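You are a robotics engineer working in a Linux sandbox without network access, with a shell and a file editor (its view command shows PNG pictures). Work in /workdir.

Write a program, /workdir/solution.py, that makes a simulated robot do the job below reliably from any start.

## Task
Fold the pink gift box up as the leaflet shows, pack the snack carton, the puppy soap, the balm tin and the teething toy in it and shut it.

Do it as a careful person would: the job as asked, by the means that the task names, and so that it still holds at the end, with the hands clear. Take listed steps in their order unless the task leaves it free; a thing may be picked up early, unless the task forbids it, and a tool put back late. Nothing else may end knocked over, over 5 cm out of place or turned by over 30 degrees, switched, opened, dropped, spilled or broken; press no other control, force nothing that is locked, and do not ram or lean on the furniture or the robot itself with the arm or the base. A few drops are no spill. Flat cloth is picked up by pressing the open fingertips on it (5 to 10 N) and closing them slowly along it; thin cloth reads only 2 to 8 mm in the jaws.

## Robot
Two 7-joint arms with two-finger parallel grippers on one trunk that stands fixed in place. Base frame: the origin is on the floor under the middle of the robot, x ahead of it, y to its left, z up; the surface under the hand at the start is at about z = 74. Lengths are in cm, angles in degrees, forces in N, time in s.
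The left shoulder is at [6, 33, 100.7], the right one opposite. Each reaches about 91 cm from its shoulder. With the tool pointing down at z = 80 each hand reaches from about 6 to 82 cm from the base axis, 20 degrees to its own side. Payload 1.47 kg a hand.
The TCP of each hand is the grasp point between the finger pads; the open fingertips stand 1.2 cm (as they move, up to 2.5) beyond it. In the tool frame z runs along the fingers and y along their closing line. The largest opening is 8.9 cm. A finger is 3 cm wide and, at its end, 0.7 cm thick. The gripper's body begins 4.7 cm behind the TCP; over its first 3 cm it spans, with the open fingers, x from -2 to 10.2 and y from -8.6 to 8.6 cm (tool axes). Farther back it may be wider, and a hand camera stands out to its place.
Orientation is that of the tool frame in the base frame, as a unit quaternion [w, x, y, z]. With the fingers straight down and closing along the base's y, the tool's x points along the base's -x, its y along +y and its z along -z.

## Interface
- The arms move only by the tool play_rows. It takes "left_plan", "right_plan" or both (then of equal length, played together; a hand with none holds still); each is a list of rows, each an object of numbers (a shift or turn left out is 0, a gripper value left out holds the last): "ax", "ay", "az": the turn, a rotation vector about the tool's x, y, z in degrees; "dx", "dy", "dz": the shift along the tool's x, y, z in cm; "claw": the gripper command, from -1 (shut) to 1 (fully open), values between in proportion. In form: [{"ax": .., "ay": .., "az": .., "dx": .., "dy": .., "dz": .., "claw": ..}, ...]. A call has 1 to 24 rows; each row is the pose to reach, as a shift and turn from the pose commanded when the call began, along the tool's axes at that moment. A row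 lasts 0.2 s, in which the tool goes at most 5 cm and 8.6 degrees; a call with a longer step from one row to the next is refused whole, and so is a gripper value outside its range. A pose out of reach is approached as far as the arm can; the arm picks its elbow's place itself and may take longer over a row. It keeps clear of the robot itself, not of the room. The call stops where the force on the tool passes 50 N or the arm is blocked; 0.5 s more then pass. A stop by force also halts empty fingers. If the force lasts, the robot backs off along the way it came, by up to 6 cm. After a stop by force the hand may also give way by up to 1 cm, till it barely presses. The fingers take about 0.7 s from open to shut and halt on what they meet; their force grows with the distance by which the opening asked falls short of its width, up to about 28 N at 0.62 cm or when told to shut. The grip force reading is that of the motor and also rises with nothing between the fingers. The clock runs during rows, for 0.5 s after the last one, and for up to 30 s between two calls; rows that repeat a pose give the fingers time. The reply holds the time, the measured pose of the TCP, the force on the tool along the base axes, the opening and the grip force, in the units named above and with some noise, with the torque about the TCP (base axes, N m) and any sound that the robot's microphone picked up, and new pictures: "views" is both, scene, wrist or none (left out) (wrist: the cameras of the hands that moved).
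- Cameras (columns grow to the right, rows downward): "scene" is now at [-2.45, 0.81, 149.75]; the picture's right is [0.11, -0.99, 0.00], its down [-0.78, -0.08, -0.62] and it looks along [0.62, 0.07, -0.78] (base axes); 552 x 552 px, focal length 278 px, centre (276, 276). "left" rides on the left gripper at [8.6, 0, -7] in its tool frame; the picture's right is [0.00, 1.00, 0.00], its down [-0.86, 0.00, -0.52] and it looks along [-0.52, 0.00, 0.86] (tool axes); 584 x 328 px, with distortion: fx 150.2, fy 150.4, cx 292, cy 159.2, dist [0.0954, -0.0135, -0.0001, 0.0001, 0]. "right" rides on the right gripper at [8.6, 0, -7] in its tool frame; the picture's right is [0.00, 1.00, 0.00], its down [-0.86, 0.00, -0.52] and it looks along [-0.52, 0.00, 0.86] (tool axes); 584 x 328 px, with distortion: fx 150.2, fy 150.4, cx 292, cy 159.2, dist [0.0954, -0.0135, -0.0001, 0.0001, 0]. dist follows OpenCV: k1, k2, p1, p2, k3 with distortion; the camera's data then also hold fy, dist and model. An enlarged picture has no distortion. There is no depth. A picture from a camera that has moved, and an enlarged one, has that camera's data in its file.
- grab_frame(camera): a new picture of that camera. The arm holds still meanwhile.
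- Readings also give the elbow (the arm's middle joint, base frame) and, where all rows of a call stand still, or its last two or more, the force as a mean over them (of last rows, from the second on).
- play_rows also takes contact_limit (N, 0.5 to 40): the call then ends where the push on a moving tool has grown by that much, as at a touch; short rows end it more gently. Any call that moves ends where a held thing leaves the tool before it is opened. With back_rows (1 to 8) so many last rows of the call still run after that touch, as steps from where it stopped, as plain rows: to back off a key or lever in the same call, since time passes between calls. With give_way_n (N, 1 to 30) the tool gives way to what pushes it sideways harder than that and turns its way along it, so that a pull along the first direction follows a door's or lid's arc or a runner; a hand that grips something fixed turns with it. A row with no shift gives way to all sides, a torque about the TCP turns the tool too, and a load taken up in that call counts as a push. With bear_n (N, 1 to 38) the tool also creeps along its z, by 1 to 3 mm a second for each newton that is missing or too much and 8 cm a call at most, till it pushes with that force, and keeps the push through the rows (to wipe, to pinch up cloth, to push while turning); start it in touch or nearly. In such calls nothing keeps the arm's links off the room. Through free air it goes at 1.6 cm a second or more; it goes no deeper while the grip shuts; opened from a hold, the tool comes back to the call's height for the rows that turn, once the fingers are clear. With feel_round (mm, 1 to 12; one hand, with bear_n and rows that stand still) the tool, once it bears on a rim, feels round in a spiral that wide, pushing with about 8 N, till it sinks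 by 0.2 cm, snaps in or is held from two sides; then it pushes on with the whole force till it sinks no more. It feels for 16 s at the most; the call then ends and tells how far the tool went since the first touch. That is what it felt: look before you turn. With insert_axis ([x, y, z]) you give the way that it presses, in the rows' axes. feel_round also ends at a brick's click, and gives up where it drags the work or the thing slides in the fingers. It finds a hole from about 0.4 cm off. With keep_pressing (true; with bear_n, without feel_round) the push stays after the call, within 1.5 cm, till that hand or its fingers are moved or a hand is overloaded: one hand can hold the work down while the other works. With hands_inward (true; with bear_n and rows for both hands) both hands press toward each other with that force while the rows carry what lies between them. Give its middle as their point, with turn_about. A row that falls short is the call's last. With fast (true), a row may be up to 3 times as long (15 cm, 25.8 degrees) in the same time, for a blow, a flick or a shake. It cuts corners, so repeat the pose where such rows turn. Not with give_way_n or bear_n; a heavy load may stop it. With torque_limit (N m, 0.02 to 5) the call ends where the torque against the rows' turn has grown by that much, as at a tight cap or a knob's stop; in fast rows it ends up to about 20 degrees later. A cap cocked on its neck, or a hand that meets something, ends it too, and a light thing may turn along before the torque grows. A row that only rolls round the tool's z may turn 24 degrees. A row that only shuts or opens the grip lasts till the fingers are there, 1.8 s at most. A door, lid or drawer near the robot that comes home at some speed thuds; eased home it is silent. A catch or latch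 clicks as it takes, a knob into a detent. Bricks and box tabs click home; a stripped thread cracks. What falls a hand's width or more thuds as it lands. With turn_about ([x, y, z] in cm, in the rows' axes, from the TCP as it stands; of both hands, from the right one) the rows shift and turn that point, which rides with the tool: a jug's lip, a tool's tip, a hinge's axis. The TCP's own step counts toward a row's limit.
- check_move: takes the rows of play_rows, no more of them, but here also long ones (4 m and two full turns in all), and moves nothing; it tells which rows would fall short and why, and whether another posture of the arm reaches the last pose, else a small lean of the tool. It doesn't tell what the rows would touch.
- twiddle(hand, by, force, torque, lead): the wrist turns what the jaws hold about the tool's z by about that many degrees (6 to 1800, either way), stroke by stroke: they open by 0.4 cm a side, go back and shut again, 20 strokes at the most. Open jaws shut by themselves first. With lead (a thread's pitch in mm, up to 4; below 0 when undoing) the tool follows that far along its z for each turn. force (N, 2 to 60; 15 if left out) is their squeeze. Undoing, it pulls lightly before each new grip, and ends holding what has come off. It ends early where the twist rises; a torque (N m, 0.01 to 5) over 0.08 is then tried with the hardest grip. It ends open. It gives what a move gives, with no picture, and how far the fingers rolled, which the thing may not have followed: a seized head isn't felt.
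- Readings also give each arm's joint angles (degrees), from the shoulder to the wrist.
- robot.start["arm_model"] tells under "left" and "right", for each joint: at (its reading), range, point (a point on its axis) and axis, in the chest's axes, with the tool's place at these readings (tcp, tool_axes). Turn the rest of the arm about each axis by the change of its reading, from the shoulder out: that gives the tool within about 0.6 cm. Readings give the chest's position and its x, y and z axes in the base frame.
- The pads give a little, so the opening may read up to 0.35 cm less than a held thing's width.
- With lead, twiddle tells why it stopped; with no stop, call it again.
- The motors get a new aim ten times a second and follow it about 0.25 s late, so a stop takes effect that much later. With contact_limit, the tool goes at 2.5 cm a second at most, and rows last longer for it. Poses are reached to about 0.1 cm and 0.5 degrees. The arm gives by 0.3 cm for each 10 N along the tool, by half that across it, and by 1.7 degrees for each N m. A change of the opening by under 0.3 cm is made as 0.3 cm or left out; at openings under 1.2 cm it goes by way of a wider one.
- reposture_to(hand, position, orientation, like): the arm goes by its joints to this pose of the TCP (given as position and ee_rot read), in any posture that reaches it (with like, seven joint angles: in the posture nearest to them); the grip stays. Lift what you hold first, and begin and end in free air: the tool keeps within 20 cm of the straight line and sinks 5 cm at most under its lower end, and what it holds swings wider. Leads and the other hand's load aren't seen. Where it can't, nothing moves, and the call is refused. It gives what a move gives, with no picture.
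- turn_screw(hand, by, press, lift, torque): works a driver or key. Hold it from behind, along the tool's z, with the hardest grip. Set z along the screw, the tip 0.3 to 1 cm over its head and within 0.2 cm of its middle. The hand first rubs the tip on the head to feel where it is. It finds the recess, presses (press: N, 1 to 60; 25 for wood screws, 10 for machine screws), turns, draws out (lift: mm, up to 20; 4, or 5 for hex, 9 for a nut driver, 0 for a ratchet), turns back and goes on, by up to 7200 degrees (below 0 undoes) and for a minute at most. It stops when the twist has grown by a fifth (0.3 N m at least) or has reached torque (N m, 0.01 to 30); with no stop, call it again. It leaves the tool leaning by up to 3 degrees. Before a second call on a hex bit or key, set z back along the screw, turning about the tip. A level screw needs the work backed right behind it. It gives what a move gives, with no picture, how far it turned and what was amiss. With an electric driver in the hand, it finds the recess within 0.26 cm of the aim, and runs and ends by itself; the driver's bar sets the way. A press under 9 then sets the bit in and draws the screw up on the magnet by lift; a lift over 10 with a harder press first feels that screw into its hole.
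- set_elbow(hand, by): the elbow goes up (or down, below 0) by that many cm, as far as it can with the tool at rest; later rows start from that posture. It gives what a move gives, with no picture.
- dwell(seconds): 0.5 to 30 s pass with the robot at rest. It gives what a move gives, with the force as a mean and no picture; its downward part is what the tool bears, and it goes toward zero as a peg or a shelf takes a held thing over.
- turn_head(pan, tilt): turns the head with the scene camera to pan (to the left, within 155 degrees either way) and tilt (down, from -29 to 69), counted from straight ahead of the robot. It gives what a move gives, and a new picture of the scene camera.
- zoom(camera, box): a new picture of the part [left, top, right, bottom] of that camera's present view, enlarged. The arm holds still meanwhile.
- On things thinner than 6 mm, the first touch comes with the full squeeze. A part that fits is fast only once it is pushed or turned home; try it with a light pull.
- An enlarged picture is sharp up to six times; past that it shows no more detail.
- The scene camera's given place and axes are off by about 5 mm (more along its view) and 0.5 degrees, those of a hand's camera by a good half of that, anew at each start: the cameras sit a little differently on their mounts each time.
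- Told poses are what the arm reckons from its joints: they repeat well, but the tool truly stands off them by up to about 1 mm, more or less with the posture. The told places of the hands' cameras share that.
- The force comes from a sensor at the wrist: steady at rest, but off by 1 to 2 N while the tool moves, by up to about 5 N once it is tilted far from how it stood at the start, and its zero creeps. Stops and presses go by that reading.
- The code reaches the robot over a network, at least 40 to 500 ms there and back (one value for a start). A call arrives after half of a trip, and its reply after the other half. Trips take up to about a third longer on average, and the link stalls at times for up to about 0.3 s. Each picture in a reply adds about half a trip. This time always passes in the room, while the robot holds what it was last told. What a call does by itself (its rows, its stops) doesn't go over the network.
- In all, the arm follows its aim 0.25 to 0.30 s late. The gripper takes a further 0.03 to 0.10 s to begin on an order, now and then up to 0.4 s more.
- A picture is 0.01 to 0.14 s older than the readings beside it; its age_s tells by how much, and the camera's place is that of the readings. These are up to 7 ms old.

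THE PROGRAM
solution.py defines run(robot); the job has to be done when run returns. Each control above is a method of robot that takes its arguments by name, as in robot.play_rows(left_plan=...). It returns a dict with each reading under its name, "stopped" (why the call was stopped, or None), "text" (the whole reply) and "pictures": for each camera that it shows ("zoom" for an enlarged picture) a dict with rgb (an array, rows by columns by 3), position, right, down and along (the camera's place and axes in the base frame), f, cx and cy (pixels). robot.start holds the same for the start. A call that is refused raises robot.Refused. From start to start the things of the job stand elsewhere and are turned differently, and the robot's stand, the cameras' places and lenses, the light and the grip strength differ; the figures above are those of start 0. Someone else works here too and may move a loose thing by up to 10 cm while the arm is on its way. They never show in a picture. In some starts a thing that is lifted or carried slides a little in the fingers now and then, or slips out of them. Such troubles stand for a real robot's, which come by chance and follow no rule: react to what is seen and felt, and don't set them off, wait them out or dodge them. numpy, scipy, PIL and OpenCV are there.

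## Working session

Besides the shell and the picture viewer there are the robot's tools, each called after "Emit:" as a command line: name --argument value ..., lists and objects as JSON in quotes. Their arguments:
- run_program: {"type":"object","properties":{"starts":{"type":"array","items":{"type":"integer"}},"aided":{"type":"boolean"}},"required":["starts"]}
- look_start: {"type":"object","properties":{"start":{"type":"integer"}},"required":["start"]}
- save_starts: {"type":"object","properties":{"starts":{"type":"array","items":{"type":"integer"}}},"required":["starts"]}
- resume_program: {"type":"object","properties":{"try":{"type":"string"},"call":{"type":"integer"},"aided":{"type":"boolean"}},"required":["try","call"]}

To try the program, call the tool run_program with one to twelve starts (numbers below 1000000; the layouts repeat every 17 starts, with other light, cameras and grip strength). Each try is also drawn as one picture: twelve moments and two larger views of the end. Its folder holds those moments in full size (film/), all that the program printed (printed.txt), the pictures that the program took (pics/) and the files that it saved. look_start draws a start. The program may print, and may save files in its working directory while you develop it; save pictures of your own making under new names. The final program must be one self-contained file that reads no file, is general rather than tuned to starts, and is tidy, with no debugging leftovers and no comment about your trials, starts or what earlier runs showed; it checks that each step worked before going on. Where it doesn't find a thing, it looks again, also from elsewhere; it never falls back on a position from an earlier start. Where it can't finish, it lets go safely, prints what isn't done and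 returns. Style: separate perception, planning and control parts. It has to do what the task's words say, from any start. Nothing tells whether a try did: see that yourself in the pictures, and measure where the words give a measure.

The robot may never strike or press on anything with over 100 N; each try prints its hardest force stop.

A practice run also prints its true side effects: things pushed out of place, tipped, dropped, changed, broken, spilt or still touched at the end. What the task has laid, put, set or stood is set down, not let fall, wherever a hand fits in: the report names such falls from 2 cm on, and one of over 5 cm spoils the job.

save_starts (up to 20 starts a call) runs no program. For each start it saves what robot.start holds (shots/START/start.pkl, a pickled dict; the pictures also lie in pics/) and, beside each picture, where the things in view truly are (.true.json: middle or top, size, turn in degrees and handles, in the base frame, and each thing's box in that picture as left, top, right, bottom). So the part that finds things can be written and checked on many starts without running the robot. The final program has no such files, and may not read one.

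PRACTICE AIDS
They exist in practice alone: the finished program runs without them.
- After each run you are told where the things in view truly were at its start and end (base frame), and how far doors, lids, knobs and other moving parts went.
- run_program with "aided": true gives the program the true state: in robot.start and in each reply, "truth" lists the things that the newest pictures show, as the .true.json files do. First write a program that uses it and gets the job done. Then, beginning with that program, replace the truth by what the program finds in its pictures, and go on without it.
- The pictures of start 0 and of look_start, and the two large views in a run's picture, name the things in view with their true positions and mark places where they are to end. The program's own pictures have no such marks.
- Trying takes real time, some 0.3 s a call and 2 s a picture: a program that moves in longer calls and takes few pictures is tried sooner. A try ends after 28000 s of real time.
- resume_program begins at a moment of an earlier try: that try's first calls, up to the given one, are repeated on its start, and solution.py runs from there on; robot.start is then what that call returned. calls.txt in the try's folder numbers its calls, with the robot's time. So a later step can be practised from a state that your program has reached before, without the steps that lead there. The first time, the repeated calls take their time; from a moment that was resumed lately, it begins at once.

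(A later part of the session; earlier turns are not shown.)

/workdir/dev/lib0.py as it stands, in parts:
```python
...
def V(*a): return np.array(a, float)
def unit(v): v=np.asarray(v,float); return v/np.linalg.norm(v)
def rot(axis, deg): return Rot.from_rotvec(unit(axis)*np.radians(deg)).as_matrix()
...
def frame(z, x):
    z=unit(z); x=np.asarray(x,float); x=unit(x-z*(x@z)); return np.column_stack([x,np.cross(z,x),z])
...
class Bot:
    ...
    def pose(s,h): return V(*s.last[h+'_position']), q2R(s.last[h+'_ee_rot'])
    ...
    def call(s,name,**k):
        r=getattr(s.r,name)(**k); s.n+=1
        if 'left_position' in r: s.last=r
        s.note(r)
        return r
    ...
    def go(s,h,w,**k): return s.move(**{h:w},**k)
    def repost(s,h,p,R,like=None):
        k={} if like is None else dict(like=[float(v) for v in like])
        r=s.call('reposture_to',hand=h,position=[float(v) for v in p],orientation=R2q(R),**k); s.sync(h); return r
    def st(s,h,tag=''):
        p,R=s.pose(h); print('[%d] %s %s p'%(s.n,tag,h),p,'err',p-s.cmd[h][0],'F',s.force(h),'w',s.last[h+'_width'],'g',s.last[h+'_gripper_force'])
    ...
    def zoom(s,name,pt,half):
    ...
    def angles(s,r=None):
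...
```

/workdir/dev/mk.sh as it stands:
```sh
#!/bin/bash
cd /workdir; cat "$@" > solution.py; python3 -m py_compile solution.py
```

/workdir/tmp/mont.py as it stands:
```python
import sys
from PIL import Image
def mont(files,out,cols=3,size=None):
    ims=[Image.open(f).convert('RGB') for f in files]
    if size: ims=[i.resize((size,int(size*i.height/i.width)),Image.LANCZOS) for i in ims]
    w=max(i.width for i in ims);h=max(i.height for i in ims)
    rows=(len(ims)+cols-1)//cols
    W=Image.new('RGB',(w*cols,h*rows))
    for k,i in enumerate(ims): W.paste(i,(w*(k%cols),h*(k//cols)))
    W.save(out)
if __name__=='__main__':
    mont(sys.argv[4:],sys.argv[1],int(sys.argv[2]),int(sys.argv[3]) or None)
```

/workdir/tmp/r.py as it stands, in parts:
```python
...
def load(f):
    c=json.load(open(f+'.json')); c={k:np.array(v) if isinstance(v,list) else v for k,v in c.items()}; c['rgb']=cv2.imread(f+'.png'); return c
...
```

View /workdir/tmp/a.png

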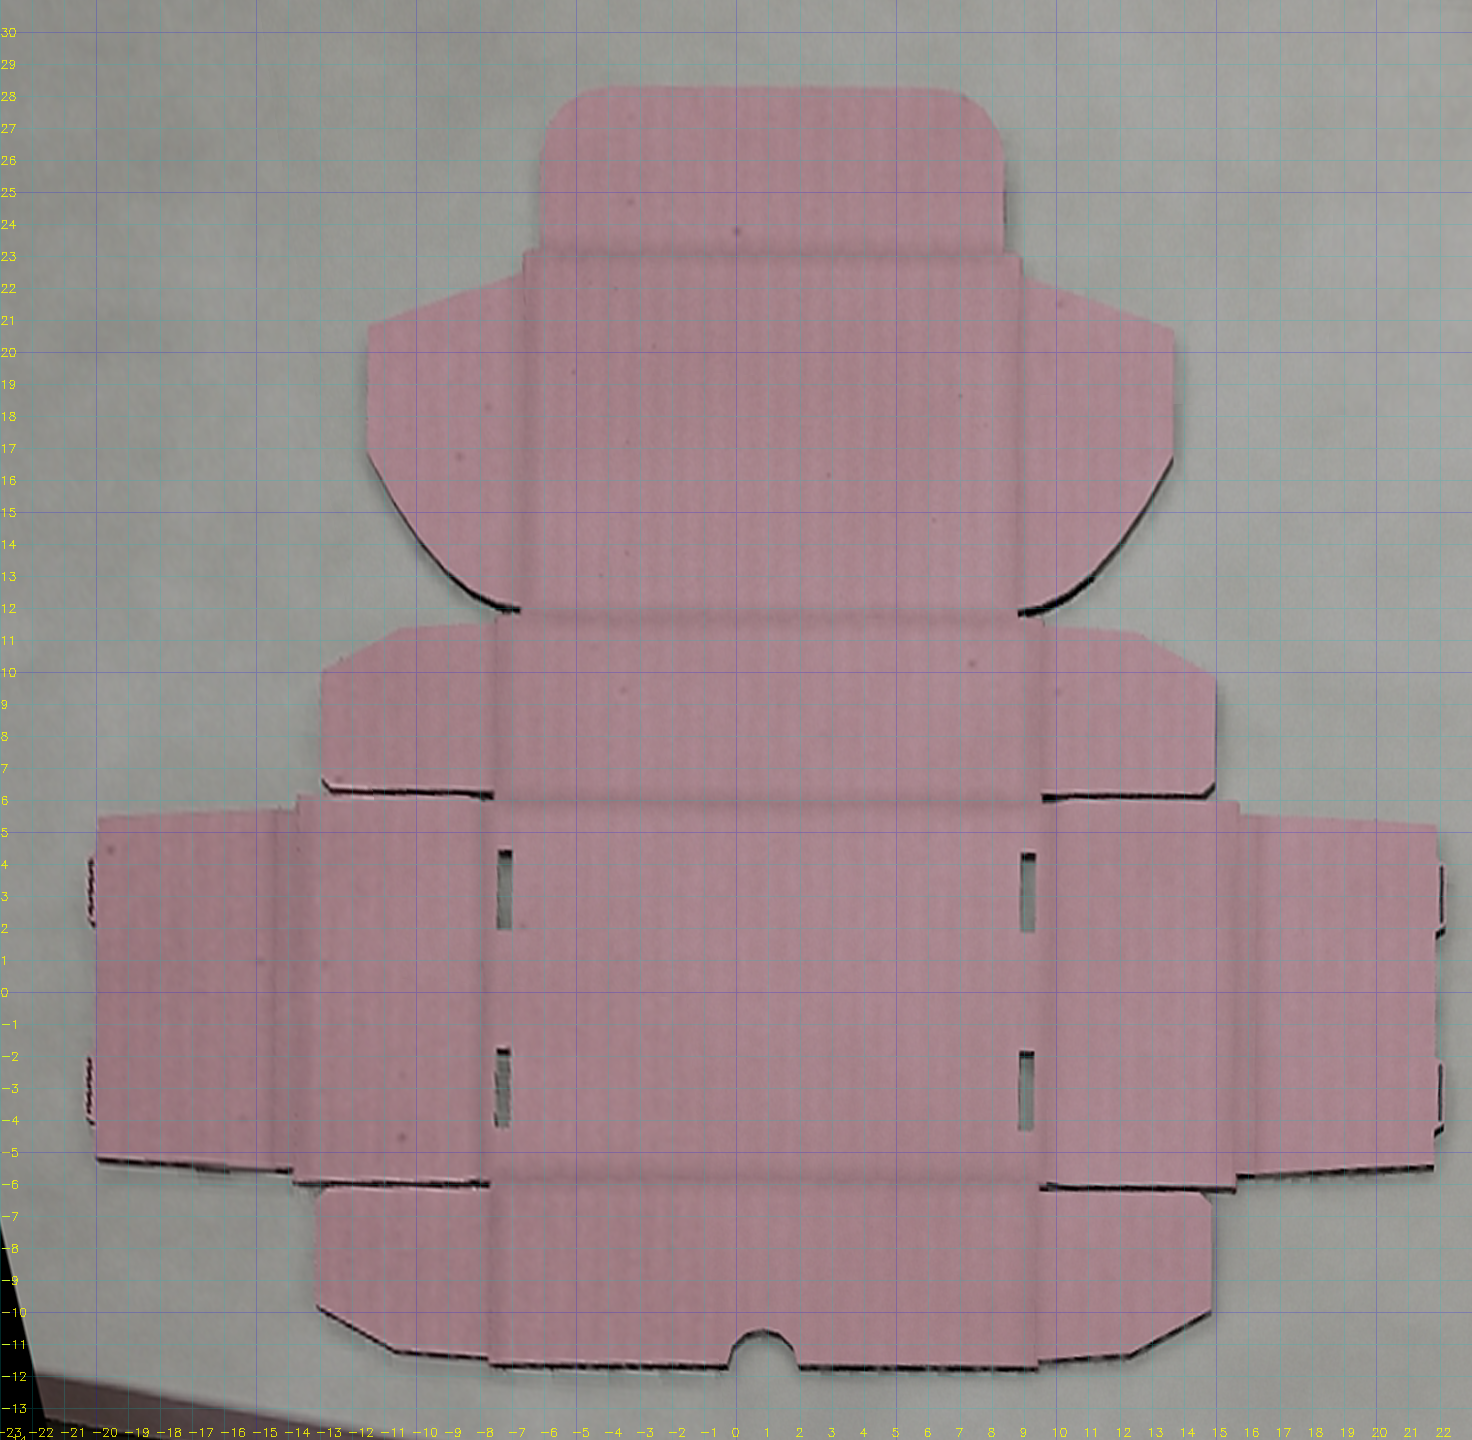

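```bash
cd /workdir
cat >> dev/lib0.py <<'EOF'
def tipz(w): return np.sqrt(5.5**2-(w/2-.9)**2)-3.0
class Kin:
    def __init__(s,m,chest):
        s.at=V(*m['at']); s.lim=np.array(m['range']); s.pt=np.array(m['point'])+chest; s.ax=np.array([unit(a) for a in m['axis']])
        s.tcp=V(*m['tcp'])+chest; s.R=Rot.from_matrix(np.array(m['tool_axes']).T).as_matrix()
    def fk(s,q):
        R=np.eye(3); t=np.zeros(3); P=[]; A=[]
        Rs=Rot.from_rotvec(s.ax*np.radians(q-s.at)[:,None]).as_matrix()
        for i in range(7):
            P.append(R@s.pt[i]+t); A.append(R@s.ax[i])
            t=t+R@(s.pt[i]-Rs[i]@s.pt[i]); R=R@Rs[i]
        return R@s.tcp+t,R@s.R,np.array(P),np.array(A)
    def ik(s,p,R,q0,n=80,margin=4):
        q=np.array(q0,float)
        for _ in range(n):
            pp,RR,P,A=s.fk(q)
            e=np.r_[p-pp,30*Rot.from_matrix(R@RR.T).as_rotvec()]
            if np.linalg.norm(e)<.02: return q,0
            J=np.vstack([np.cross(A,pp-P).T,30*A.T])
            d=np.degrees(J.T@np.linalg.solve(J@J.T+4*np.eye(6),e)); d*=min(1,20/np.abs(d).max())
            q=np.clip(q+d,s.lim[:,0]+margin,s.lim[:,1]-margin)
        return q,np.linalg.norm(e)
    def best(s,p,R,h):
        az=np.degrees(np.arctan2(*(p-s.pt[0])[1::-1])); j1=90+(az if h=='right' else -az); out=[]
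        for j3 in (0,-40,40):
            for j7 in (-120,0,120):
                for j5 in (0,-70,70):
                    q,e=s.ik(p,R,[j1-j3*0,0,j3,100,j5,70,j7],40)
                    if e==0: out.append((abs(q[2])*.5+abs(q[4])*.3+max(0,abs(q[6])-100)+max(0,abs(q[0])-140),q))
            if out: break
        return min(out,key=lambda o:o[0])[1] if out else None
def setup(robot):
    b=Bot(robot)
    m=robot.start.get('arm_model') or MODEL
    b.kin={h:Kin(m[h],V(0,0,100.7)) for h in m}
    return b
def jump(b,h,p,R):
    q=b.kin[h].best(V(*p),R,h); print('  jump',h,q)
    b.repost(h,p,R,q)
class BoxF:
    def __init__(s,c,yaw):
        s.o=V(c[0],c[1],74.0); s.R=rot(Z,yaw); s.u,s.v=s.R[:,0],s.R[:,1]
    def __call__(s,u,v,h=0): return s.o+s.R@V(u,v,h)
    def d(s,u,v,h=0): return s.R@V(u,v,h)
    def F(s,z,x): return s.R@frame(z,x)
def boxof(b):
    t=b.T['pink gift box']; return BoxF(t['centre'],t['yaw'])
def at(pt,R,local): return V(*pt)-R@V(*local)
def low(R,w):
    """local coords of the lowest fingertip corner"""
    C=np.array([(sx*1.5,sy*(w/2+.65),tipz(w)) for sx in(-1,1) for sy in(-1,1)]); zz=C@R[2]
    return C[zz<zz.min()+1e-3].mean(0)
def sd(a): return np.sin(np.radians(a))
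def cd(a): return np.cos(np.radians(a))
EOF
python3 - <<'EOF'
import pickle
m=pickle.load(open('/workdir/shots/0/start.pkl','rb'))['arm_model']
open('/workdir/dev/lib0.py','a').write('MODEL=%r\n'%m)
EOF
cat > dev/e02.py <<'EOF'
def run(robot):
    b=setup(robot); B=boxof(b)
    def look(tag=''):
        b.zoom('scene',B(0,0,3),20); print('[%d]'%b.n,tag,b.angles())
    # right holds
    Rr=B.F((-sd(40),0,-cd(40)),(0,1,0))
    l=low(Rr,0)
    b.go('right',(None,None,0))
    jump(b,'right',at(B(5,2,12),Rr,l),Rr)
    b.go('right',(at(B(5,2,1),Rr,l),Rr)); b.st('right')
    b.go('right',(at(B(5,2,-.5),Rr,l),Rr),contact_limit=3,step=.15); b.st('right'); print('tip z',(b.pose('right')[0]+b.pose('right')[1]@l))
    b.go('right',(b.cmd['right'][0]-Z*.3,Rr)); b.st('right')
    Rl=B.F((0,0,-1),(-1,0,0))
    jump(b,'left',B(-4,-8,15),Rl)
    sy=-np.sign((Rl.T@B.v)[1]); loc=V(0,sy*4.45,1.2)
    b.go('left',(at(B(-4,-12.4,1),Rl,loc),Rl)); b.st('left')
    b.go('left',(at(B(-4,-12.4,-.5),Rl,loc),Rl),contact_limit=2,step=.12); b.st('left')
    b.go('left',(at(B(-4,-12.4,1),Rl,loc),Rl))
    Rl=rot(B.u,5)@Rl
    b.go('left',(at(B(-4,-12.4,.6),Rl,loc),Rl)); b.st('left')
    b.go('left',(at(B(-4,-12.4,-.5),Rl,loc),Rl),contact_limit=2,step=.12); b.st('left')
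    z0=(b.pose('left')[0]+b.pose('left')[1]@loc)[2]-74; print('z0',z0)
    b.go('left',(at(B(-4,-12.4,z0+.08),Rl,loc),Rl)); b.st('left')
    b.go('left',(at(B(-4,-11.0,z0+.08),Rl,loc),Rl),contact_limit=3,step=.1); b.st('left')
    pl=B.R.T@(b.pose('left')[0]+b.pose('left')[1]@loc-B.o); print(pl); L=-pl[1]-5.9
    look('touch')
    for a0,a1 in((0,10),(10,30),(30,60),(60,90)):
        W=[]
        for a in np.linspace(a0,a1,7)[1:]:
            drop=0 if a<30 else (a-30)/60*1.0
            W.append((at(B(-4,-5.9-(L-.05)*cd(a),z0+.08+L*sd(a)-drop),Rl,loc),Rl))
        b.go('left',W); b.st('left'); b.st('right'); look(a1)
    b.go('left',(b.cmd['left'][0]-B.v*4,Rl),step=.5); look('released')
    b.call('dwell',seconds=10); look('10 s')
    b.call('dwell',seconds=30); look('40 s')
EOF
dev/mk.sh dev/lib0.py dev/e02.py
```

```text
(no output)
```

Emit:
run_program --starts '[5]' --aided true

```text
start 5: the program crashed; ended at 1 s after 2 calls; force stops 0; side effects: none; picture: runs/004_start5/film.png
truly, at the start (base frame, cm): pink gift box middle [55.5, 22.3, 74.1], turned -88.0 degrees; snack carton middle [59.9, -24.0, 75.8], turned -159.0 degrees; pink gift box inside top [55.9, 22.3, 74.3], turned -88.0 degrees; puppy soap middle [65.9, -29.1, 75.7], turned -152.0 degrees; balm tin middle [60.9, -16.2, 75.7], turned -156.0 degrees; teething toy middle [54.9, -11.8, 75.7], turned -151.0 degrees; pink gift box right front ear middle [47.3, 10.8, 74.1], turned to -0.0 degrees (shut 90.0, open 0.0); pink gift box front wall middle [46.7, 21.9, 74.1], turned to 0.0 degrees (shut 90.0, open 0.0); pink gift box right outer wall middle [56.0, 10.6, 74.1], turned to -0.0 degrees (shut 90.0, open 0.0); pink gift box right wall top middle [56.1,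 7.3, 74.1], turned to 0.0 degrees (shut 90.0, open 0.0); pink gift box right inner wall middle [56.3, 4.2, 74.1], turned to 0.0 degrees (shut 90.0, open 0.0); gift goods board middle [60.1, -20.7, 74.6], turned -156.0 degrees; pink gift box left front ear middle [46.4, 33.0, 74.1], turned to -0.0 degrees (shut 90.0, open 0.0); pink gift box right back ear middle [64.6, 11.6, 74.1], turned to 0.0 degrees (shut 90.0, open 0.0); pink gift box back wall middle [64.3, 22.7, 74.1], turned to -0.0 degrees (shut 90.0, open 0.0); pink gift box left outer wall middle [55.0, 34.0, 74.1], turned to -0.0 degrees (shut 90.0, open 0.0)
truly, at the end (base frame, cm): pink gift box middle [55.5, 22.3, 74.1], turned -88.0 degrees; snack carton middle [59.9, -24.0, 75.8], turned -159.0 degrees; pink gift box inside top [55.9, 22.3, 74.3], turned -88.0 degrees; puppy soap middle [65.9, -29.1, 75.7], turned -152.0 degrees; balm tin middle [60.9, -16.2, 75.7], turned -156.0 degrees; teething toy middle [54.9, -11.8, 75.7], turned -151.0 degrees; pink gift box right front ear middle [47.3, 10.8, 74.1], turned to -0.0 degrees (shut 90.0, open 0.0); pink gift box front wall middle [46.7, 21.9, 74.1], turned to 0.0 degrees (shut 90.0, open 0.0); pink gift box right outer wall middle [56.0, 10.6, 74.1], turned to -0.0 degrees (shut 90.0, open 0.0); pink gift box right wall top middle [56.1, 7.3, 74.1], turned to 0.0 degrees (shut 90.0, open 0.0); pink gift box right inner wall middle [56.3, 4.2, 74.1], turned to 0.0 degrees (shut 90.0, open 0.0); gift goods board middle [60.1, -20.7, 74.6], turned -156.0 degrees; pink gift box left front ear middle [46.4, 33.0, 74.1], turned to -0.0 degrees (shut 90.0, open 0.0); pink gift box right back ear middle [64.6, 11.6, 74.1], turned to 0.0 degrees (shut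 90.0, open 0.0); pink gift box back wall middle [64.3, 22.7, 74.1], turned to -0.0 degrees (shut 90.0, open 0.0); pink gift box left outer wall middle [55.0, 34.0, 74.1], turned to -0.0 degrees (shut 90.0, open 0.0)
truly, parts that move: pink gift box right front ear turns from 90 (shut) to 0 (open) degrees: -0 at the start, -0 to -0 on the way, -0 at the end; pink gift box front wall turns from 90 (shut) to 0 (open) degrees: 0 at the start, 0 to 0 on the way, 0 at the end; pink gift box right outer wall turns from 90 (shut) to 0 (open) degrees: -0 at the start, -0 to -0 on the way, -0 at the end; pink gift box right wall top turns from 90 (shut) to 0 (open) degrees: 0 at the start, 0 to 0 on the way, 0 at the end; pink gift box right inner wall turns from 90 (shut) to 0 (open) degrees: 0 at the start, 0 to 0 on the way, 0 at the end; pink gift box left front ear turns from 90 (shut) to 0 (open) degrees: -0 at the start, -0 to -0 on the way, -0 at the end; pink gift box right back ear turns from 90 (shut) to 0 (open) degrees: 0 at the start, 0 to 0 on the way, 0 at the end; pink gift box back wall turns from 90 (shut) to 0 (open) degrees: -0 at the start, -0 to -0 on the way, -0 at the end
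  jump right [ 64.02  47.82 -41.73  81.66  79.02  60.75  -7.74]
Traceback (most recent call last):
  File "solution.py", line 162, in run
    jump(b,'right',at(B(5,2,12),Rr,l),Rr)
    ~~~~^^^^^^^^^^^^^^^^^^^^^^^^^^^^^^^^^
  File "solution.py", line 137, in jump
    b.repost(h,p,R,q)
    ~~~~~~~~^^^^^^^^^
  File "solution.py", line 75, in repost
    r=s.call('reposture_to',hand=h,position=[float(v) for v in p],orientation=R2q(R),**k); s.sync(h); return r
  File "solution.py", line 25, in call
    r=getattr(s.r,name)(**k); s.n+=1
Refused: it found no way there; nothing moved
```

```bash
cd /workdir && python3 - <<'EOF'
s=open('dev/lib0.py').read()
s=s.replace("""    b.repost(h,p,R,q)
""","""    q0=V(*b.last[h+'_joint angles']); p0=b.cmd[h][0]; n=int(np.abs(q-q0).max()/30)+1
    W=[(p0+(V(*p)-p0)*t,b.kin[h].fk(q0+(q-q0)*t)[1]) for t in np.linspace(0,1,n+1)[1:-1]]+[(p,R)]
    b.go(h,W); print('   got',b.last[h+'_joint angles'])
""")
open('dev/lib0.py','w').write(s)
s=open('dev/e02.py').read()
s=s.replace("    b.go('right',(None,None,0))\n","    b.go('right',(None,None,0))\n    jump(b,'left',V(45,35,100),B.F((0,0,-1),(-1,0,0)))\n")
open('dev/e02.py','w').write(s)
EOF
dev/mk.sh dev/lib0.py dev/e02.py
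```

```text
(no output)
```

Emit:
run_program --starts '[5]' --aided true

```text
start 5: the program ran to its end; ended at 85 s after 31 calls; force stops 0; side effects: gift box is still touched; picture: runs/005_start5/film.png
truly, at the start (base frame, cm): pink gift box middle [55.5, 22.3, 74.1], turned -88.0 degrees; snack carton middle [59.9, -24.0, 75.8], turned -159.0 degrees; pink gift box inside top [55.9, 22.3, 74.3], turned -88.0 degrees; puppy soap middle [65.9, -29.1, 75.7], turned -152.0 degrees; balm tin middle [60.9, -16.2, 75.7], turned -156.0 degrees; teething toy middle [54.9, -11.8, 75.7], turned -151.0 degrees; pink gift box right front ear middle [47.3, 10.8, 74.1], turned to -0.0 degrees (shut 90.0, open 0.0); pink gift box front wall middle [46.7, 21.9, 74.1], turned to 0.0 degrees (shut 90.0, open 0.0); pink gift box right outer wall middle [56.0, 10.6, 74.1], turned to -0.0 degrees (shut 90.0, open 0.0); pink gift box right wall top middle [56.1, 7.3, 74.1], turned to 0.0 degrees (shut 90.0, open 0.0); pink gift box right inner wall middle [56.3, 4.2, 74.1], turned to 0.0 degrees (shut 90.0, open 0.0); gift goods board middle [60.1, -20.7, 74.6], turned -156.0 degrees; pink gift box left front ear middle [46.4, 33.0, 74.1], turned to -0.0 degrees (shut 90.0, open 0.0); pink gift box right back ear middle [64.6, 11.6, 74.1], turned to 0.0 degrees (shut 90.0, open 0.0); pink gift box back wall middle [64.3, 22.7, 74.1], turned to -0.0 degrees (shut 90.0, open 0.0); pink gift box left outer wall middle [55.0, 34.0, 74.1], turned to -0.0 degrees (shut 90.0, open 0.0)
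truly, at the end (base frame, cm): pink gift box middle [55.7, 22.4, 74.1], turned -88.0 degrees; snack carton middle [59.9, -24.0, 75.8], turned -159.0 degrees; pink gift box inside top [56.1, 22.4, 74.3], turned -88.0 degrees; puppy soap middle [65.9, -29.1, 75.7], turned -152.0 degrees; balm tin middle [60.9, -16.2, 75.7], turned -156.0 degrees; teething toy middle [54.9, -11.8, 75.7], turned -151.0 degrees; pink gift box right outer wall middle [56.2, 10.6, 74.1], turned to -0.0 degrees (shut 90.0, open 0.0); pink gift box front wall middle [46.9, 22.0, 74.1], turned to -0.0 degrees (shut 90.0, open 0.0); pink gift box right back ear middle [64.8, 11.6, 74.2], turned to 0.0 degrees (shut 90.0, open 0.0); pink gift box right wall top middle [56.3, 7.4, 74.1], turned to -0.0 degrees (shut 90.0, open 0.0); pink gift box back wall middle [64.5, 22.7, 74.1], turned to -0.0 degrees (shut 90.0, open 0.0); pink gift box left front ear middle [46.5, 33.1, 74.2], turned to 0.0 degrees (shut 90.0, open 0.0); pink gift box left outer wall middle [55.2, 34.1, 74.1], turned to -0.0 degrees (shut 90.0, open 0.0); pink gift box right front ear middle [47.5, 10.9, 74.1], turned to 0.0 degrees (shut 90.0, open 0.0); pink gift box right inner wall middle [56.4, 4.2, 74.1], turned to 0.0 degrees (shut 90.0, open 0.0); pink gift box left wall top middle [55.0, 37.3, 74.1], turned to -0.0 degrees (shut 90.0, open 0.0)
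truly, parts that move: pink gift box right front ear turns from 90 (shut) to 0 (open) degrees: -0 at the start, -0 to -0 on the way, 0 at the end; pink gift box front wall turns from 90 (shut) to 0 (open) degrees: 0 at the start, 0 to 0 on the way, -0 at the end; pink gift box right outer wall turns from 90 (shut) to 0 (open) degrees: -0 at the start, -0 to -0 on the way, -0 at the end; pink gift box right wall top turns from 90 (shut) to 0 (open) degrees: 0 at the start, 0 to 0 on the way, -0 at the end; pink gift box right inner wall turns from 90 (shut) to 0 (open) degrees: 0 at the start, 0 to 0 on the way, 0 at the end; pink gift box left front ear turns from 90 (shut) to 0 (open) degrees: -0 at the start, -0 to -0 on the way, 0 at the end; pink gift box right back ear turns from 90 (shut) to 0 (open) degrees: 0 at the start, 0 to 0 on the way, 0 at the end; pink gift box back wall turns from 90 (shut) to 0 (open) degrees: -0 at the start, -0 to -0 on the way, -0 at the end
[ 0.2 -0.2  0.3] w 8.87 g 0.0
  [11] stopped in row 9 (left hand): the force on the tool changed by as much as was asked; the commanded pose now lies on the row's line, as far along as the tool got
[11]  left p [47.42 25.9  75.47] err [0. 0. 0.] F [-0.8 -0.4  1.4] w 8.87 g 0.1
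[13]  left p [47.28 26.05 76.12] err [-0.01  0.03 -0.06] F [-0.7 -0.6 -0.9] w 8.87 g 0.1
  [14] stopped in row 7 (left hand): the force on the tool changed by as much as was asked; the commanded pose now lies on the row's line, as far along as the tool got
[14]  left p [47.29 26.05 75.64] err [0. 0. 0.] F [0.1 0.1 0.4] w 8.87 g 0.0
z0 0.05454343560943187
[15]  left p [47.31 26.04 75.73] err [0.02 0.02 0.01] F [0. 0. 0.] w 8.87 g 0.0
  [16] stopped in row 11 (left hand): the force on the tool changed by as much as was asked; the commanded pose now lies on the row's line, as far along as the tool got
[16]  left p [48.14 26.03 75.77] err [0. 0. 0.] F [-0.1  0.   0.1] w 8.87 g 0.1
[ -3.97 -11.55   0.18]
[17] touch box [55.7, 22.3, 74.2] y-88 t0 fw=-0 row=0 lfe=0 rbe=0 rwt=-0 bw=-0 low=0 rfe=0 riw=-0 lwt=-0
[18]  left p [48.3  26.07 76.68] err [ 0.02  0.02 -0.02] F [0. 0. 0.] w 8.87 g 0.2
[18]  right p [57.74 16.29 76.48] err [0.01 0.02 0.31] F [0.8 0.1 0.1] w 0.0 g 23.0
[19] 10 box [55.7, 22.3, 74.1] y-88 t0 fw=-0 row=0 lfe=0 rbe=0 rwt=-0 bw=-0 low=0 rfe=0 riw=-0 lwt=-0
[20]  left p [48.91 26.16 78.51] err [-0.03  0.09 -0.03] F [ 0.  -0.1  0. ] w 8.87 g 0.0
[20]  right p [57.74 16.28 76.48] err [0.01 0.01 0.31] F [ 0.5  0.4 -0.3] w 0.0 g 22.3
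[21] 30 box [55.7, 22.3, 74.1] y-88 t0 row=0 fw=-0 lfe=0 rbe=0 rwt=-0 bw=-0 low=0 rfe=0 riw=-0 lwt=-0
[22]  left p [51.02 26.22 80.07] err [ 0.03  0.08 -0.04] F [0.1 0.  0. ] w 8.87 g 0.0
[22]  right p [57.74 16.28 76.48] err [0.01 0.01 0.31] F [0.4 0.1 0. ] w 0.0 g 22.7
[23] 60 box [55.7, 22.3, 74.1] y-88 t0 row=0 fw=-0 rbe=0 rwt=-0 bw=-0 lfe=0 low=0 rfe=0 riw=-0 lwt=-0
[24]  left p [53.81 26.25 80.24] err [ 0.02  0.01 -0.13] F [ 0.1  0.  -0.1] w 8.87 g 0.1
[24]  right p [57.74 16.29 76.48] err [0.01 0.02 0.31] F [0.2 0.2 0.3] w 0.0 g 22.9
[25] 90 box [55.7, 22.3, 74.2] y-88 t0 row=0 rbe=0 rwt=-0 bw=-0 low=0 fw=0 lfe=0 rfe=0 riw=-0 lwt=-0
[27] released box [55.7, 22.4, 74.2] y-88 t0 row=0 fw=0 rbe=0 rwt=-0 bw=-0 lfe=0 low=0 rfe=0 riw=-0 lwt=-0
[29] 10 s box [55.7, 22.4, 74.2] y-88 t0 row=0 fw=0 rbe=0 rwt=-0 bw=-0 lfe=0 low=0 rfe=0 riw=-0 lwt=-0
[31] 40 s box [55.7, 22.4, 74.1] y-88 t0 row=-0 fw=-0 rbe=0 rwt=-0 bw=-0 lfe=0 low=-0 rfe=0 riw=0 lwt=-0
```

```bash
cd /workdir; head -c 1500 runs/005_start5/printed.txt; P=runs/005_start5/pics; python3 tmp/mont.py tmp/a.png 2 0 $P/017_zoom.png $P/021_zoom.png
```

```text
  jump left [ 19.26 -17.48 -19.89 128.23  -6.31  68.38  94.54]
   got [6.4, -16.5, -8.4, 128.3, -2.4, 68.1, 91.5]
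  jump right [ 64.02  47.82 -41.73  81.66  79.02  60.75  -7.74]
   got [64.8, 48.4, -43.2, 81.6, 80.2, 61.6, -7.9]
[6]  right p [57.72 16.23 77.21] err [ 0.01 -0.08 -0.07] F [ 0.4  0.3 -0.2] w 0.0 g 22.2
  [7] stopped in row 8 (right hand): the force on the tool changed by as much as was asked; the commanded pose now lies on the row's line, as far along as the tool got
[7]  right p [57.73 16.27 76.47] err [0. 0. 0.] F [0.4 0.3 0.5] w 0.0 g 22.6
tip z [57.69 17.34 74.2 ]
[8]  right p [57.76 16.3  76.43] err [0.03 0.03 0.26] F [ 1.1 -0.7  3.2] w 0.0 g 23.1
  jump left [ 23.37  -3.7  -13.69 134.54  -1.15  49.05 102.46]
   got [11.0, -3.6, -1.4, 134.5, 0.0, 49.2, 101.8]
[10]  left p [47.51 25.96 76.27] err [ 0.09 -0.06  0.07] F [ 0.2 -0.2  0.3] w 8.87 g 0.0
  [11] stopped in row 9 (left hand): the force on the tool changed by as much as was asked; the commanded pose now lies on the row's line, as far along as the tool got
[11]  left p [47.42 25.9  75.47] err [0. 0. 0.] F [-0.8 -0.4  1.4] w 8.87 g 0.1
[13]  left p [47.28 26.05 76.12] err [-0.01  0.03 -0.06] F [-0.7 -0.6 -0.9] w 8.87 g 0.1
  [14] stopped in row 7 (left hand): the force on the tool changed by as much as was asked; the commanded pose now lies on the row's line, as far along as the tool got
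[14]  left p [47.29 26.05 75.64] err [0. 0. 0.] F [0.1 0.1 0.4] w 8.87 g 0.0
z0 0.05454343560943187
[15]  left p [47.Traceback (most recent call last):
  File "/workdir/tmp/mont.py", line 12, in <module>
    mont(sys.argv[4:],sys.argv[1],int(sys.argv[2]),int(sys.argv[3]) or None)
    ~~~~^^^^^^^^^^^^^^^^^^^^^^^^^^^^^^^^^^^^^^^^^^^^^^^^^^^^^^^^^^^^^^^^^^^^
  File "/workdir/tmp/mont.py", line 4, in mont
    ims=[Image.open(f).convert('RGB') for f in files]
         ~~~~~~~~~~^^^
    fp = builtins.open(filename, "rb")
FileNotFoundError: [Errno 2] No such file or directory: 'runs/005_start5/pics/017_zoom.png'
```

View /workdir/tmp/a.png

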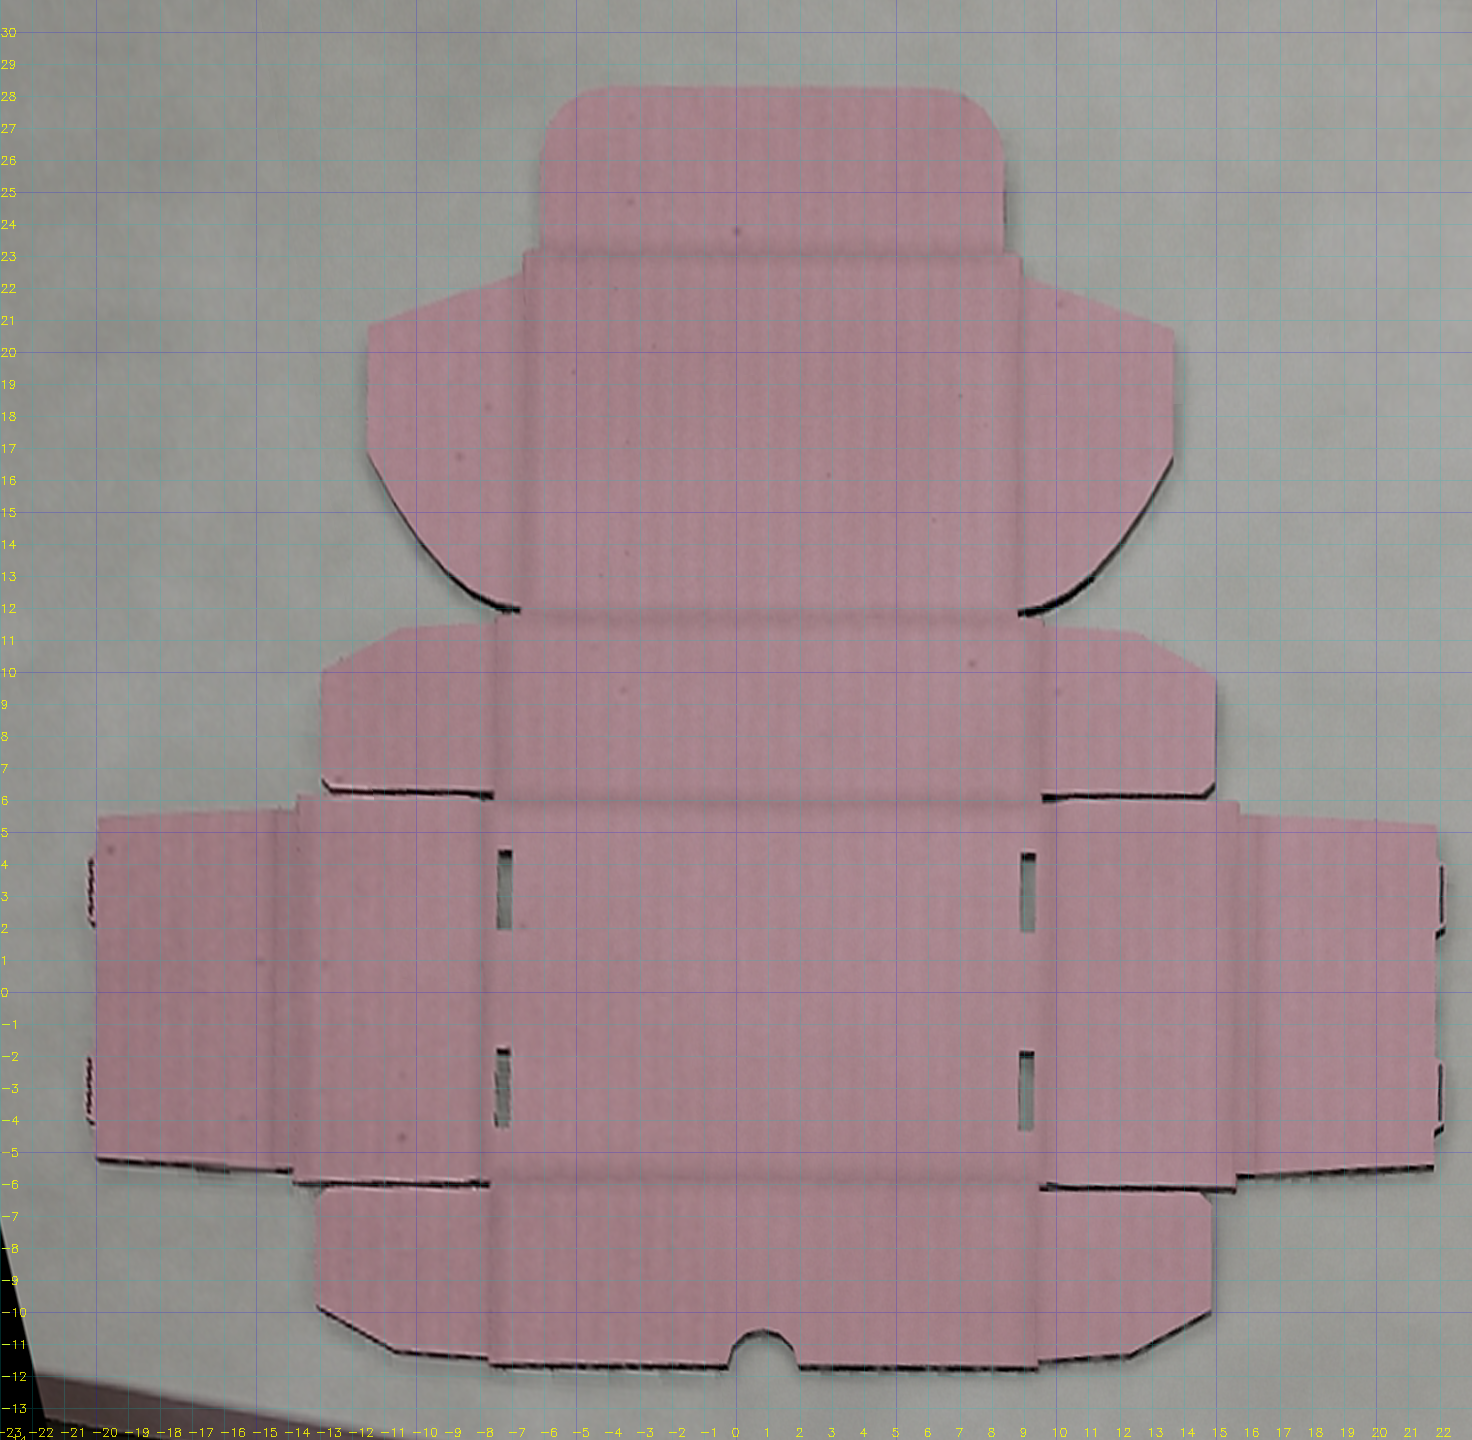

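```bash
cd /workdir && cat >> dev/lib0.py <<'EOF'
import builtins, cv2
_LOG=open('log.txt','w')
def print(*a,**k):
    s=' '.join(str(x) for x in a).replace('the force on the tool changed by as much as was asked; the commanded pose now lies on the row\'s line, as far along as the tool got','TOUCH')
    builtins.print(s,file=_LOG,flush=True)
def snap(b,tag,pt,half=20,cam='scene'):
    pic=b.zoom(cam,pt,half); print('[%d]'%b.n,tag,b.angles())
    im=pic['rgb'][...,::-1].copy(); cv2.putText(im,'%d %s'%(b.n,tag),(5,20),0,.7,(0,255,255),2); cv2.imwrite('s%03d.png'%b.n,im)
def hold(b,h,n=20,ax=None):
    k={}
    if ax is not None: k['insert_axis']=[float(v) for v in b.cmd[h][1].T@ax]
    b.go(h,[(None,None)]*6,bear_n=n,keep_pressing=True,**k); b.st(h,'hold')
EOF
cat > tmp/show.sh <<'EOF'
#!/bin/bash
# show.sh [cols] [size] [glob]: log + montage of last run
cd /workdir; R=$(ls -dt runs/*/ | head -1); echo $R; rm -f tmp/a.png; [ -z "$NOLOG" ] && cut -c1-${CUT:-220} $R/log.txt
python3 tmp/mont.py tmp/a.png ${1:-4} ${2:-350} $(eval ls $R/${3:-s*.png})
EOF
chmod +x tmp/show.sh
cat > dev/e02.py <<'EOF'
def run(robot):
    b=setup(robot); B=boxof(b)
    def look(tag=''): snap(b,tag,B(0,0,3),18)
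    Rr=B.F((-sd(40),0,-cd(40)),(0,1,0))
    l=low(Rr,0)
    b.go('right',(None,None,0))
    Rl=rot(B.u,5)@B.F((0,0,-1),(-1,0,0))
    jump(b,'left',V(45,35,100),Rl)
    jump(b,'right',at(B(5,2,12),Rr,l),Rr)
    b.go('right',(at(B(5,2,.5),Rr,l),Rr)); b.st('right')
    try: hold(b,'right',25,-Z)
    except robot.Refused as e: print(e); hold(b,'right',25)
    u0=-1.5-1.5
    sy=-np.sign((Rl.T@B.v)[1]); loc=V(0,sy*4.45,1.2)
    b.go('left',[(at(B(u0,-12.4,10),Rl,loc),Rl),(at(B(u0,-12.4,.6),Rl,loc),Rl)]); b.st('left'); b.st('right')
    z0=.05
    b.go('left',(at(B(u0,-12.4,z0+.05),Rl,loc),Rl)); b.st('left')
    b.go('left',(at(B(u0,-11.0,z0+.05),Rl,loc),Rl),contact_limit=2,step=.1); b.st('left')
    pl=B.R.T@(b.pose('left')[0]+b.pose('left')[1]@loc-B.o); print(pl); L=-pl[1]-5.9
    look('touch')
    ax=[float(v) for v in Rl.T@B.v]
    try:
        b.go('left',[(None,None)]*4,bear_n=3,insert_axis=ax); b.st('left')
        for i in range(4):
            b.go('left',(b.cmd['left'][0]+Z*1,Rl),bear_n=3,insert_axis=ax,step=.12); b.st('left'); b.st('right'); look(i)
    except robot.Refused as e:
        print(e)
        for a0,a1 in((0,10),(10,30),(30,45)):
            W=[(at(B(u0,-5.9-(L-.2)*cd(a),z0+.05+L*sd(a)),Rl,loc),Rl) for a in np.linspace(a0,a1,7)]
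            b.go('left',W); b.st('left'); b.st('right'); look(a1)
    for a in (90,120):
        b.go('left',(at(B(u0,-6.05-3.5/np.tan(np.radians(a)),3.5),Rl,loc),Rl),step=.4); b.st('left'); look(a)
        b.go('left',(at(B(u0,-11,3.5),Rl,loc),Rl),step=.5); look('released')
        b.call('dwell',seconds=20); look('20 s')
EOF
dev/mk.sh dev/lib0.py dev/e02.py
```

```text
(no output)
```

Emit:
run_program --starts '[5]' --aided true

```text
start 5: the program ran to its end; ended at 92 s after 32 calls; force stops 0; side effects: gift box is still touched; picture: runs/006_start5/film.png
truly, at the start (base frame, cm): pink gift box middle [55.5, 22.3, 74.1], turned -88.0 degrees; snack carton middle [59.9, -24.0, 75.8], turned -159.0 degrees; pink gift box inside top [55.9, 22.3, 74.3], turned -88.0 degrees; puppy soap middle [65.9, -29.1, 75.7], turned -152.0 degrees; balm tin middle [60.9, -16.2, 75.7], turned -156.0 degrees; teething toy middle [54.9, -11.8, 75.7], turned -151.0 degrees; pink gift box right front ear middle [47.3, 10.8, 74.1], turned to -0.0 degrees (shut 90.0, open 0.0); pink gift box front wall middle [46.7, 21.9, 74.1], turned to 0.0 degrees (shut 90.0, open 0.0); pink gift box right outer wall middle [56.0, 10.6, 74.1], turned to -0.0 degrees (shut 90.0, open 0.0); pink gift box right wall top middle [56.1, 7.3, 74.1], turned to 0.0 degrees (shut 90.0, open 0.0); pink gift box right inner wall middle [56.3, 4.2, 74.1], turned to 0.0 degrees (shut 90.0, open 0.0); gift goods board middle [60.1, -20.7, 74.6], turned -156.0 degrees; pink gift box left front ear middle [46.4, 33.0, 74.1], turned to -0.0 degrees (shut 90.0, open 0.0); pink gift box right back ear middle [64.6, 11.6, 74.1], turned to 0.0 degrees (shut 90.0, open 0.0); pink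 gift box back wall middle [64.3, 22.7, 74.1], turned to -0.0 degrees (shut 90.0, open 0.0); pink gift box left outer wall middle [55.0, 34.0, 74.1], turned to -0.0 degrees (shut 90.0, open 0.0)
truly, at the end (base frame, cm): pink gift box middle [55.9, 22.7, 74.1], turned -87.0 degrees; snack carton middle [59.9, -24.0, 75.8], turned -159.0 degrees; pink gift box inside top [56.3, 22.7, 74.3], turned -87.0 degrees; puppy soap middle [65.9, -29.1, 75.7], turned -152.0 degrees; balm tin middle [60.9, -16.2, 75.7], turned -156.0 degrees; teething toy middle [54.9, -11.8, 75.7], turned -151.0 degrees; pink gift box front wall middle [47.1, 22.3, 74.2], turned to 0.0 degrees (shut 90.0, open 0.0); pink gift box right outer wall middle [56.4, 10.9, 74.2], turned to 0.0 degrees (shut 90.0, open 0.0); pink gift box right back ear middle [65.1, 12.0, 74.2], turned to 0.0 degrees (shut 90.0, open 0.0); pink gift box right wall top middle [56.6, 7.7, 74.2], turned to -0.0 degrees (shut 90.0, open 0.0); pink gift box back wall middle [64.7, 23.1, 74.1], turned to 0.0 degrees (shut 90.0, open 0.0); pink gift box left front ear middle [46.7, 33.3, 74.2], turned to 0.0 degrees (shut 90.0, open 0.0); pink gift box right front ear middle [47.8, 11.2, 74.2], turned to 0.0 degrees (shut 90.0, open 0.0); pink gift box right inner wall middle [56.7, 4.5, 74.2], turned to -0.0 degrees (shut 90.0, open 0.0); pink gift box left outer wall middle [55.3, 34.4, 74.2], turned to 0.0 degrees (shut 90.0, open 0.0); pink gift box left wall top middle [55.2, 37.6, 74.2], turned to -0.0 degrees (shut 90.0, open 0.0)
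truly, parts that move: pink gift box right front ear turns from 90 (shut) to 0 (open) degrees: -0 at the start, -0 to -0 on the way, 0 at the end; pink gift box front wall turns from 90 (shut) to 0 (open) degrees: 0 at the start, 0 to 0 on the way, 0 at the end; pink gift box right outer wall turns from 90 (shut) to 0 (open) degrees: -0 at the start, -0 to -0 on the way, 0 at the end; pink gift box right wall top turns from 90 (shut) to 0 (open) degrees: 0 at the start, 0 to 0 on the way, -0 at the end; pink gift box right inner wall turns from 90 (shut) to 0 (open) degrees: 0 at the start, 0 to 0 on the way, -0 at the end; pink gift box left front ear turns from 90 (shut) to 0 (open) degrees: -0 at the start, -0 to -0 on the way, 0 at the end; pink gift box right back ear turns from 90 (shut) to 0 (open) degrees: 0 at the start, 0 to 0 on the way, 0 at the end; pink gift box back wall turns from 90 (shut) to 0 (open) degrees: -0 at the start, -0 to -0 on the way, 0 at the end
```

```bash
/workdir/tmp/show.sh
```

```text
runs/006_start5/
  jump left [ 15.3  -21.24 -16.21 132.97  -6.72  62.63  94.71]
   got [2.6, -20.4, -5.0, 133.0, -1.8, 62.4, 90.7]
  jump right [ 64.02  47.82 -41.73  81.66  79.02  60.75  -7.74]
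   got [65.2, 48.4, -43.6, 81.9, 80.5, 61.7, -8.4]
[6]  right p [57.66 16.24 76.72] err [-0.05 -0.07 -0.06] F [0.2 0.5 0.1] w 0.0 g 22.2
[7] hold right p [57.98 16.51 76.41] err [0. 0. 0.] F [-6.2 -5.9 25.1] w 0.0 g 22.6
[8]  left p [47.3  24.94 76.14] err [-0.03 -0.08 -0.04] F [0.  0.  0.1] w 8.87 g 0.0
[8]  right p [58.   16.52 76.41] err [0.02 0.01 0.  ] F [-5.9 -5.8 25.1] w 0.0 g 22.6
[9]  left p [47.26 24.94 75.71] err [-0.07 -0.08  0.03] F [0.1 0.  0. ] w 8.87 g 0.0
  [10] stopped in row 13 (left hand): TOUCH
[10]  left p [48.38 25.01 75.83] err [0. 0. 0.] F [0.7 0.1 1.4] w 8.93 g 0.1
[ -2.95 -11.35   0.26]
[11] touch box [55.8, 22.6, 74.1] y-87 t0 fw=-0 row=0 lfe=0 rbe=0 rwt=-0 bw=0 low=0 rfe=0 riw=-0 lwt=-0
[12]  left p [48.52 25.01 75.8 ] err [0. 0. 0.] F [-2.3 -0.1  4.2] w 8.87 g 0.0
[13]  left p [49.61 25.03 76.73] err [0. 0. 0.] F [ 0.7 -0.2  0.2] w 8.87 g 0.0
[13]  right p [58.01 16.53 76.41] err [0.03 0.02 0.  ] F [-5.4 -5.2 24.7] w 0.0 g 22.4
[14] 0 box [55.8, 22.6, 74.1] y-87 t0 fw=0 row=0 rbe=0 lfe=0 rwt=-0 bw=0 low=0 rfe=0 riw=-0 lwt=-0
[15]  left p [50.62 25.08 77.69] err [0. 0. 0.] F [ 0.   0.1 -0.2] w 8.87 g 0.1
[15]  right p [58.02 16.54 76.41] err [0.04 0.03 0.  ] F [-4.9 -4.9 24.4] w 0.0 g 22.4
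[16] 1 box [55.8, 22.6, 74.1] y-87 t0 fw=0 row=0 rbe=0 rwt=-0 bw=0 lfe=0 low=0 rfe=0 riw=-0 lwt=-0
[17]  left p [51.68 25.11 78.72] err [0. 0. 0.] F [ 0.  -0.1  0. ] w 8.87 g 0.0
[17]  right p [58.02 16.54 76.41] err [0.04 0.03 0.  ] F [-4.9 -4.7 24.3] w 0.0 g 22.3
[18] 2 box [55.8, 22.6, 74.1] y-87 t0 row=0 fw=0 rbe=0 rwt=-0 bw=0 lfe=0 low=0 rfe=0 riw=-0 lwt=-0
[19]  left p [52.84 25.15 79.77] err [0. 0. 0.] F [-0.1  0.2  0. ] w 8.87 g 0.0
[19]  right p [58.03 16.55 76.41] err [0.05 0.04 0.  ] F [-5.3 -4.9 24.6] w 0.0 g 22.3
[20] 3 box [55.8, 22.6, 74.1] y-87 t0 row=0 fw=0 rbe=0 rwt=-0 bw=0 low=0 lfe=0 rfe=0 riw=-0 lwt=-0
[21]  left p [53.71 25.26 79.08] err [ 0.04  0.02 -0.  ] F [ 0.2 -0.2 -0.1] w 8.87 g 0.0
[22] 90 box [55.8, 22.6, 74.1] y-87 t0 row=0 rbe=0 fw=0 rwt=-0 bw=0 low=0 lfe=0 rfe=0 riw=-0 lwt=-0
[24] released box [55.8, 22.6, 74.1] y-87 t0 fw=0 row=0 rbe=0 rwt=-0 bw=0 lfe=0 rfe=0 riw=-0 low=0 lwt=-0
[26] 20 s box [55.9, 22.6, 74.1] y-87 t0 fw=0 row=0 rbe=0 rwt=-0 bw=0 lfe=0 rfe=0 low=0 riw=-0 lwt=-0
[27]  left p [55.66 25.37 79.02] err [-0.03  0.06 -0.06] F [-0.3  0.4  0.2] w 8.87 g 0.0
[28] 120 box [55.9, 22.6, 74.1] y-87 t0 row=0 rbe=0 rwt=-0 bw=0 low=0 fw=0 rfe=0 riw=-0 lfe=0 lbe=0
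[30] released box [55.9, 22.7, 74.1] y-87 t0 fw=0 row=0 rbe=0 rwt=-0 bw=0 lfe=0 rfe=0 riw=-0 low=0 lwt=-0
[32] 20 s box [55.9, 22.7, 74.1] y-87 t0 fw=0 row=0 rbe=0 rwt=-0 bw=0 lfe=0 rfe=0 riw=-0 low=0 lwt=-0
```

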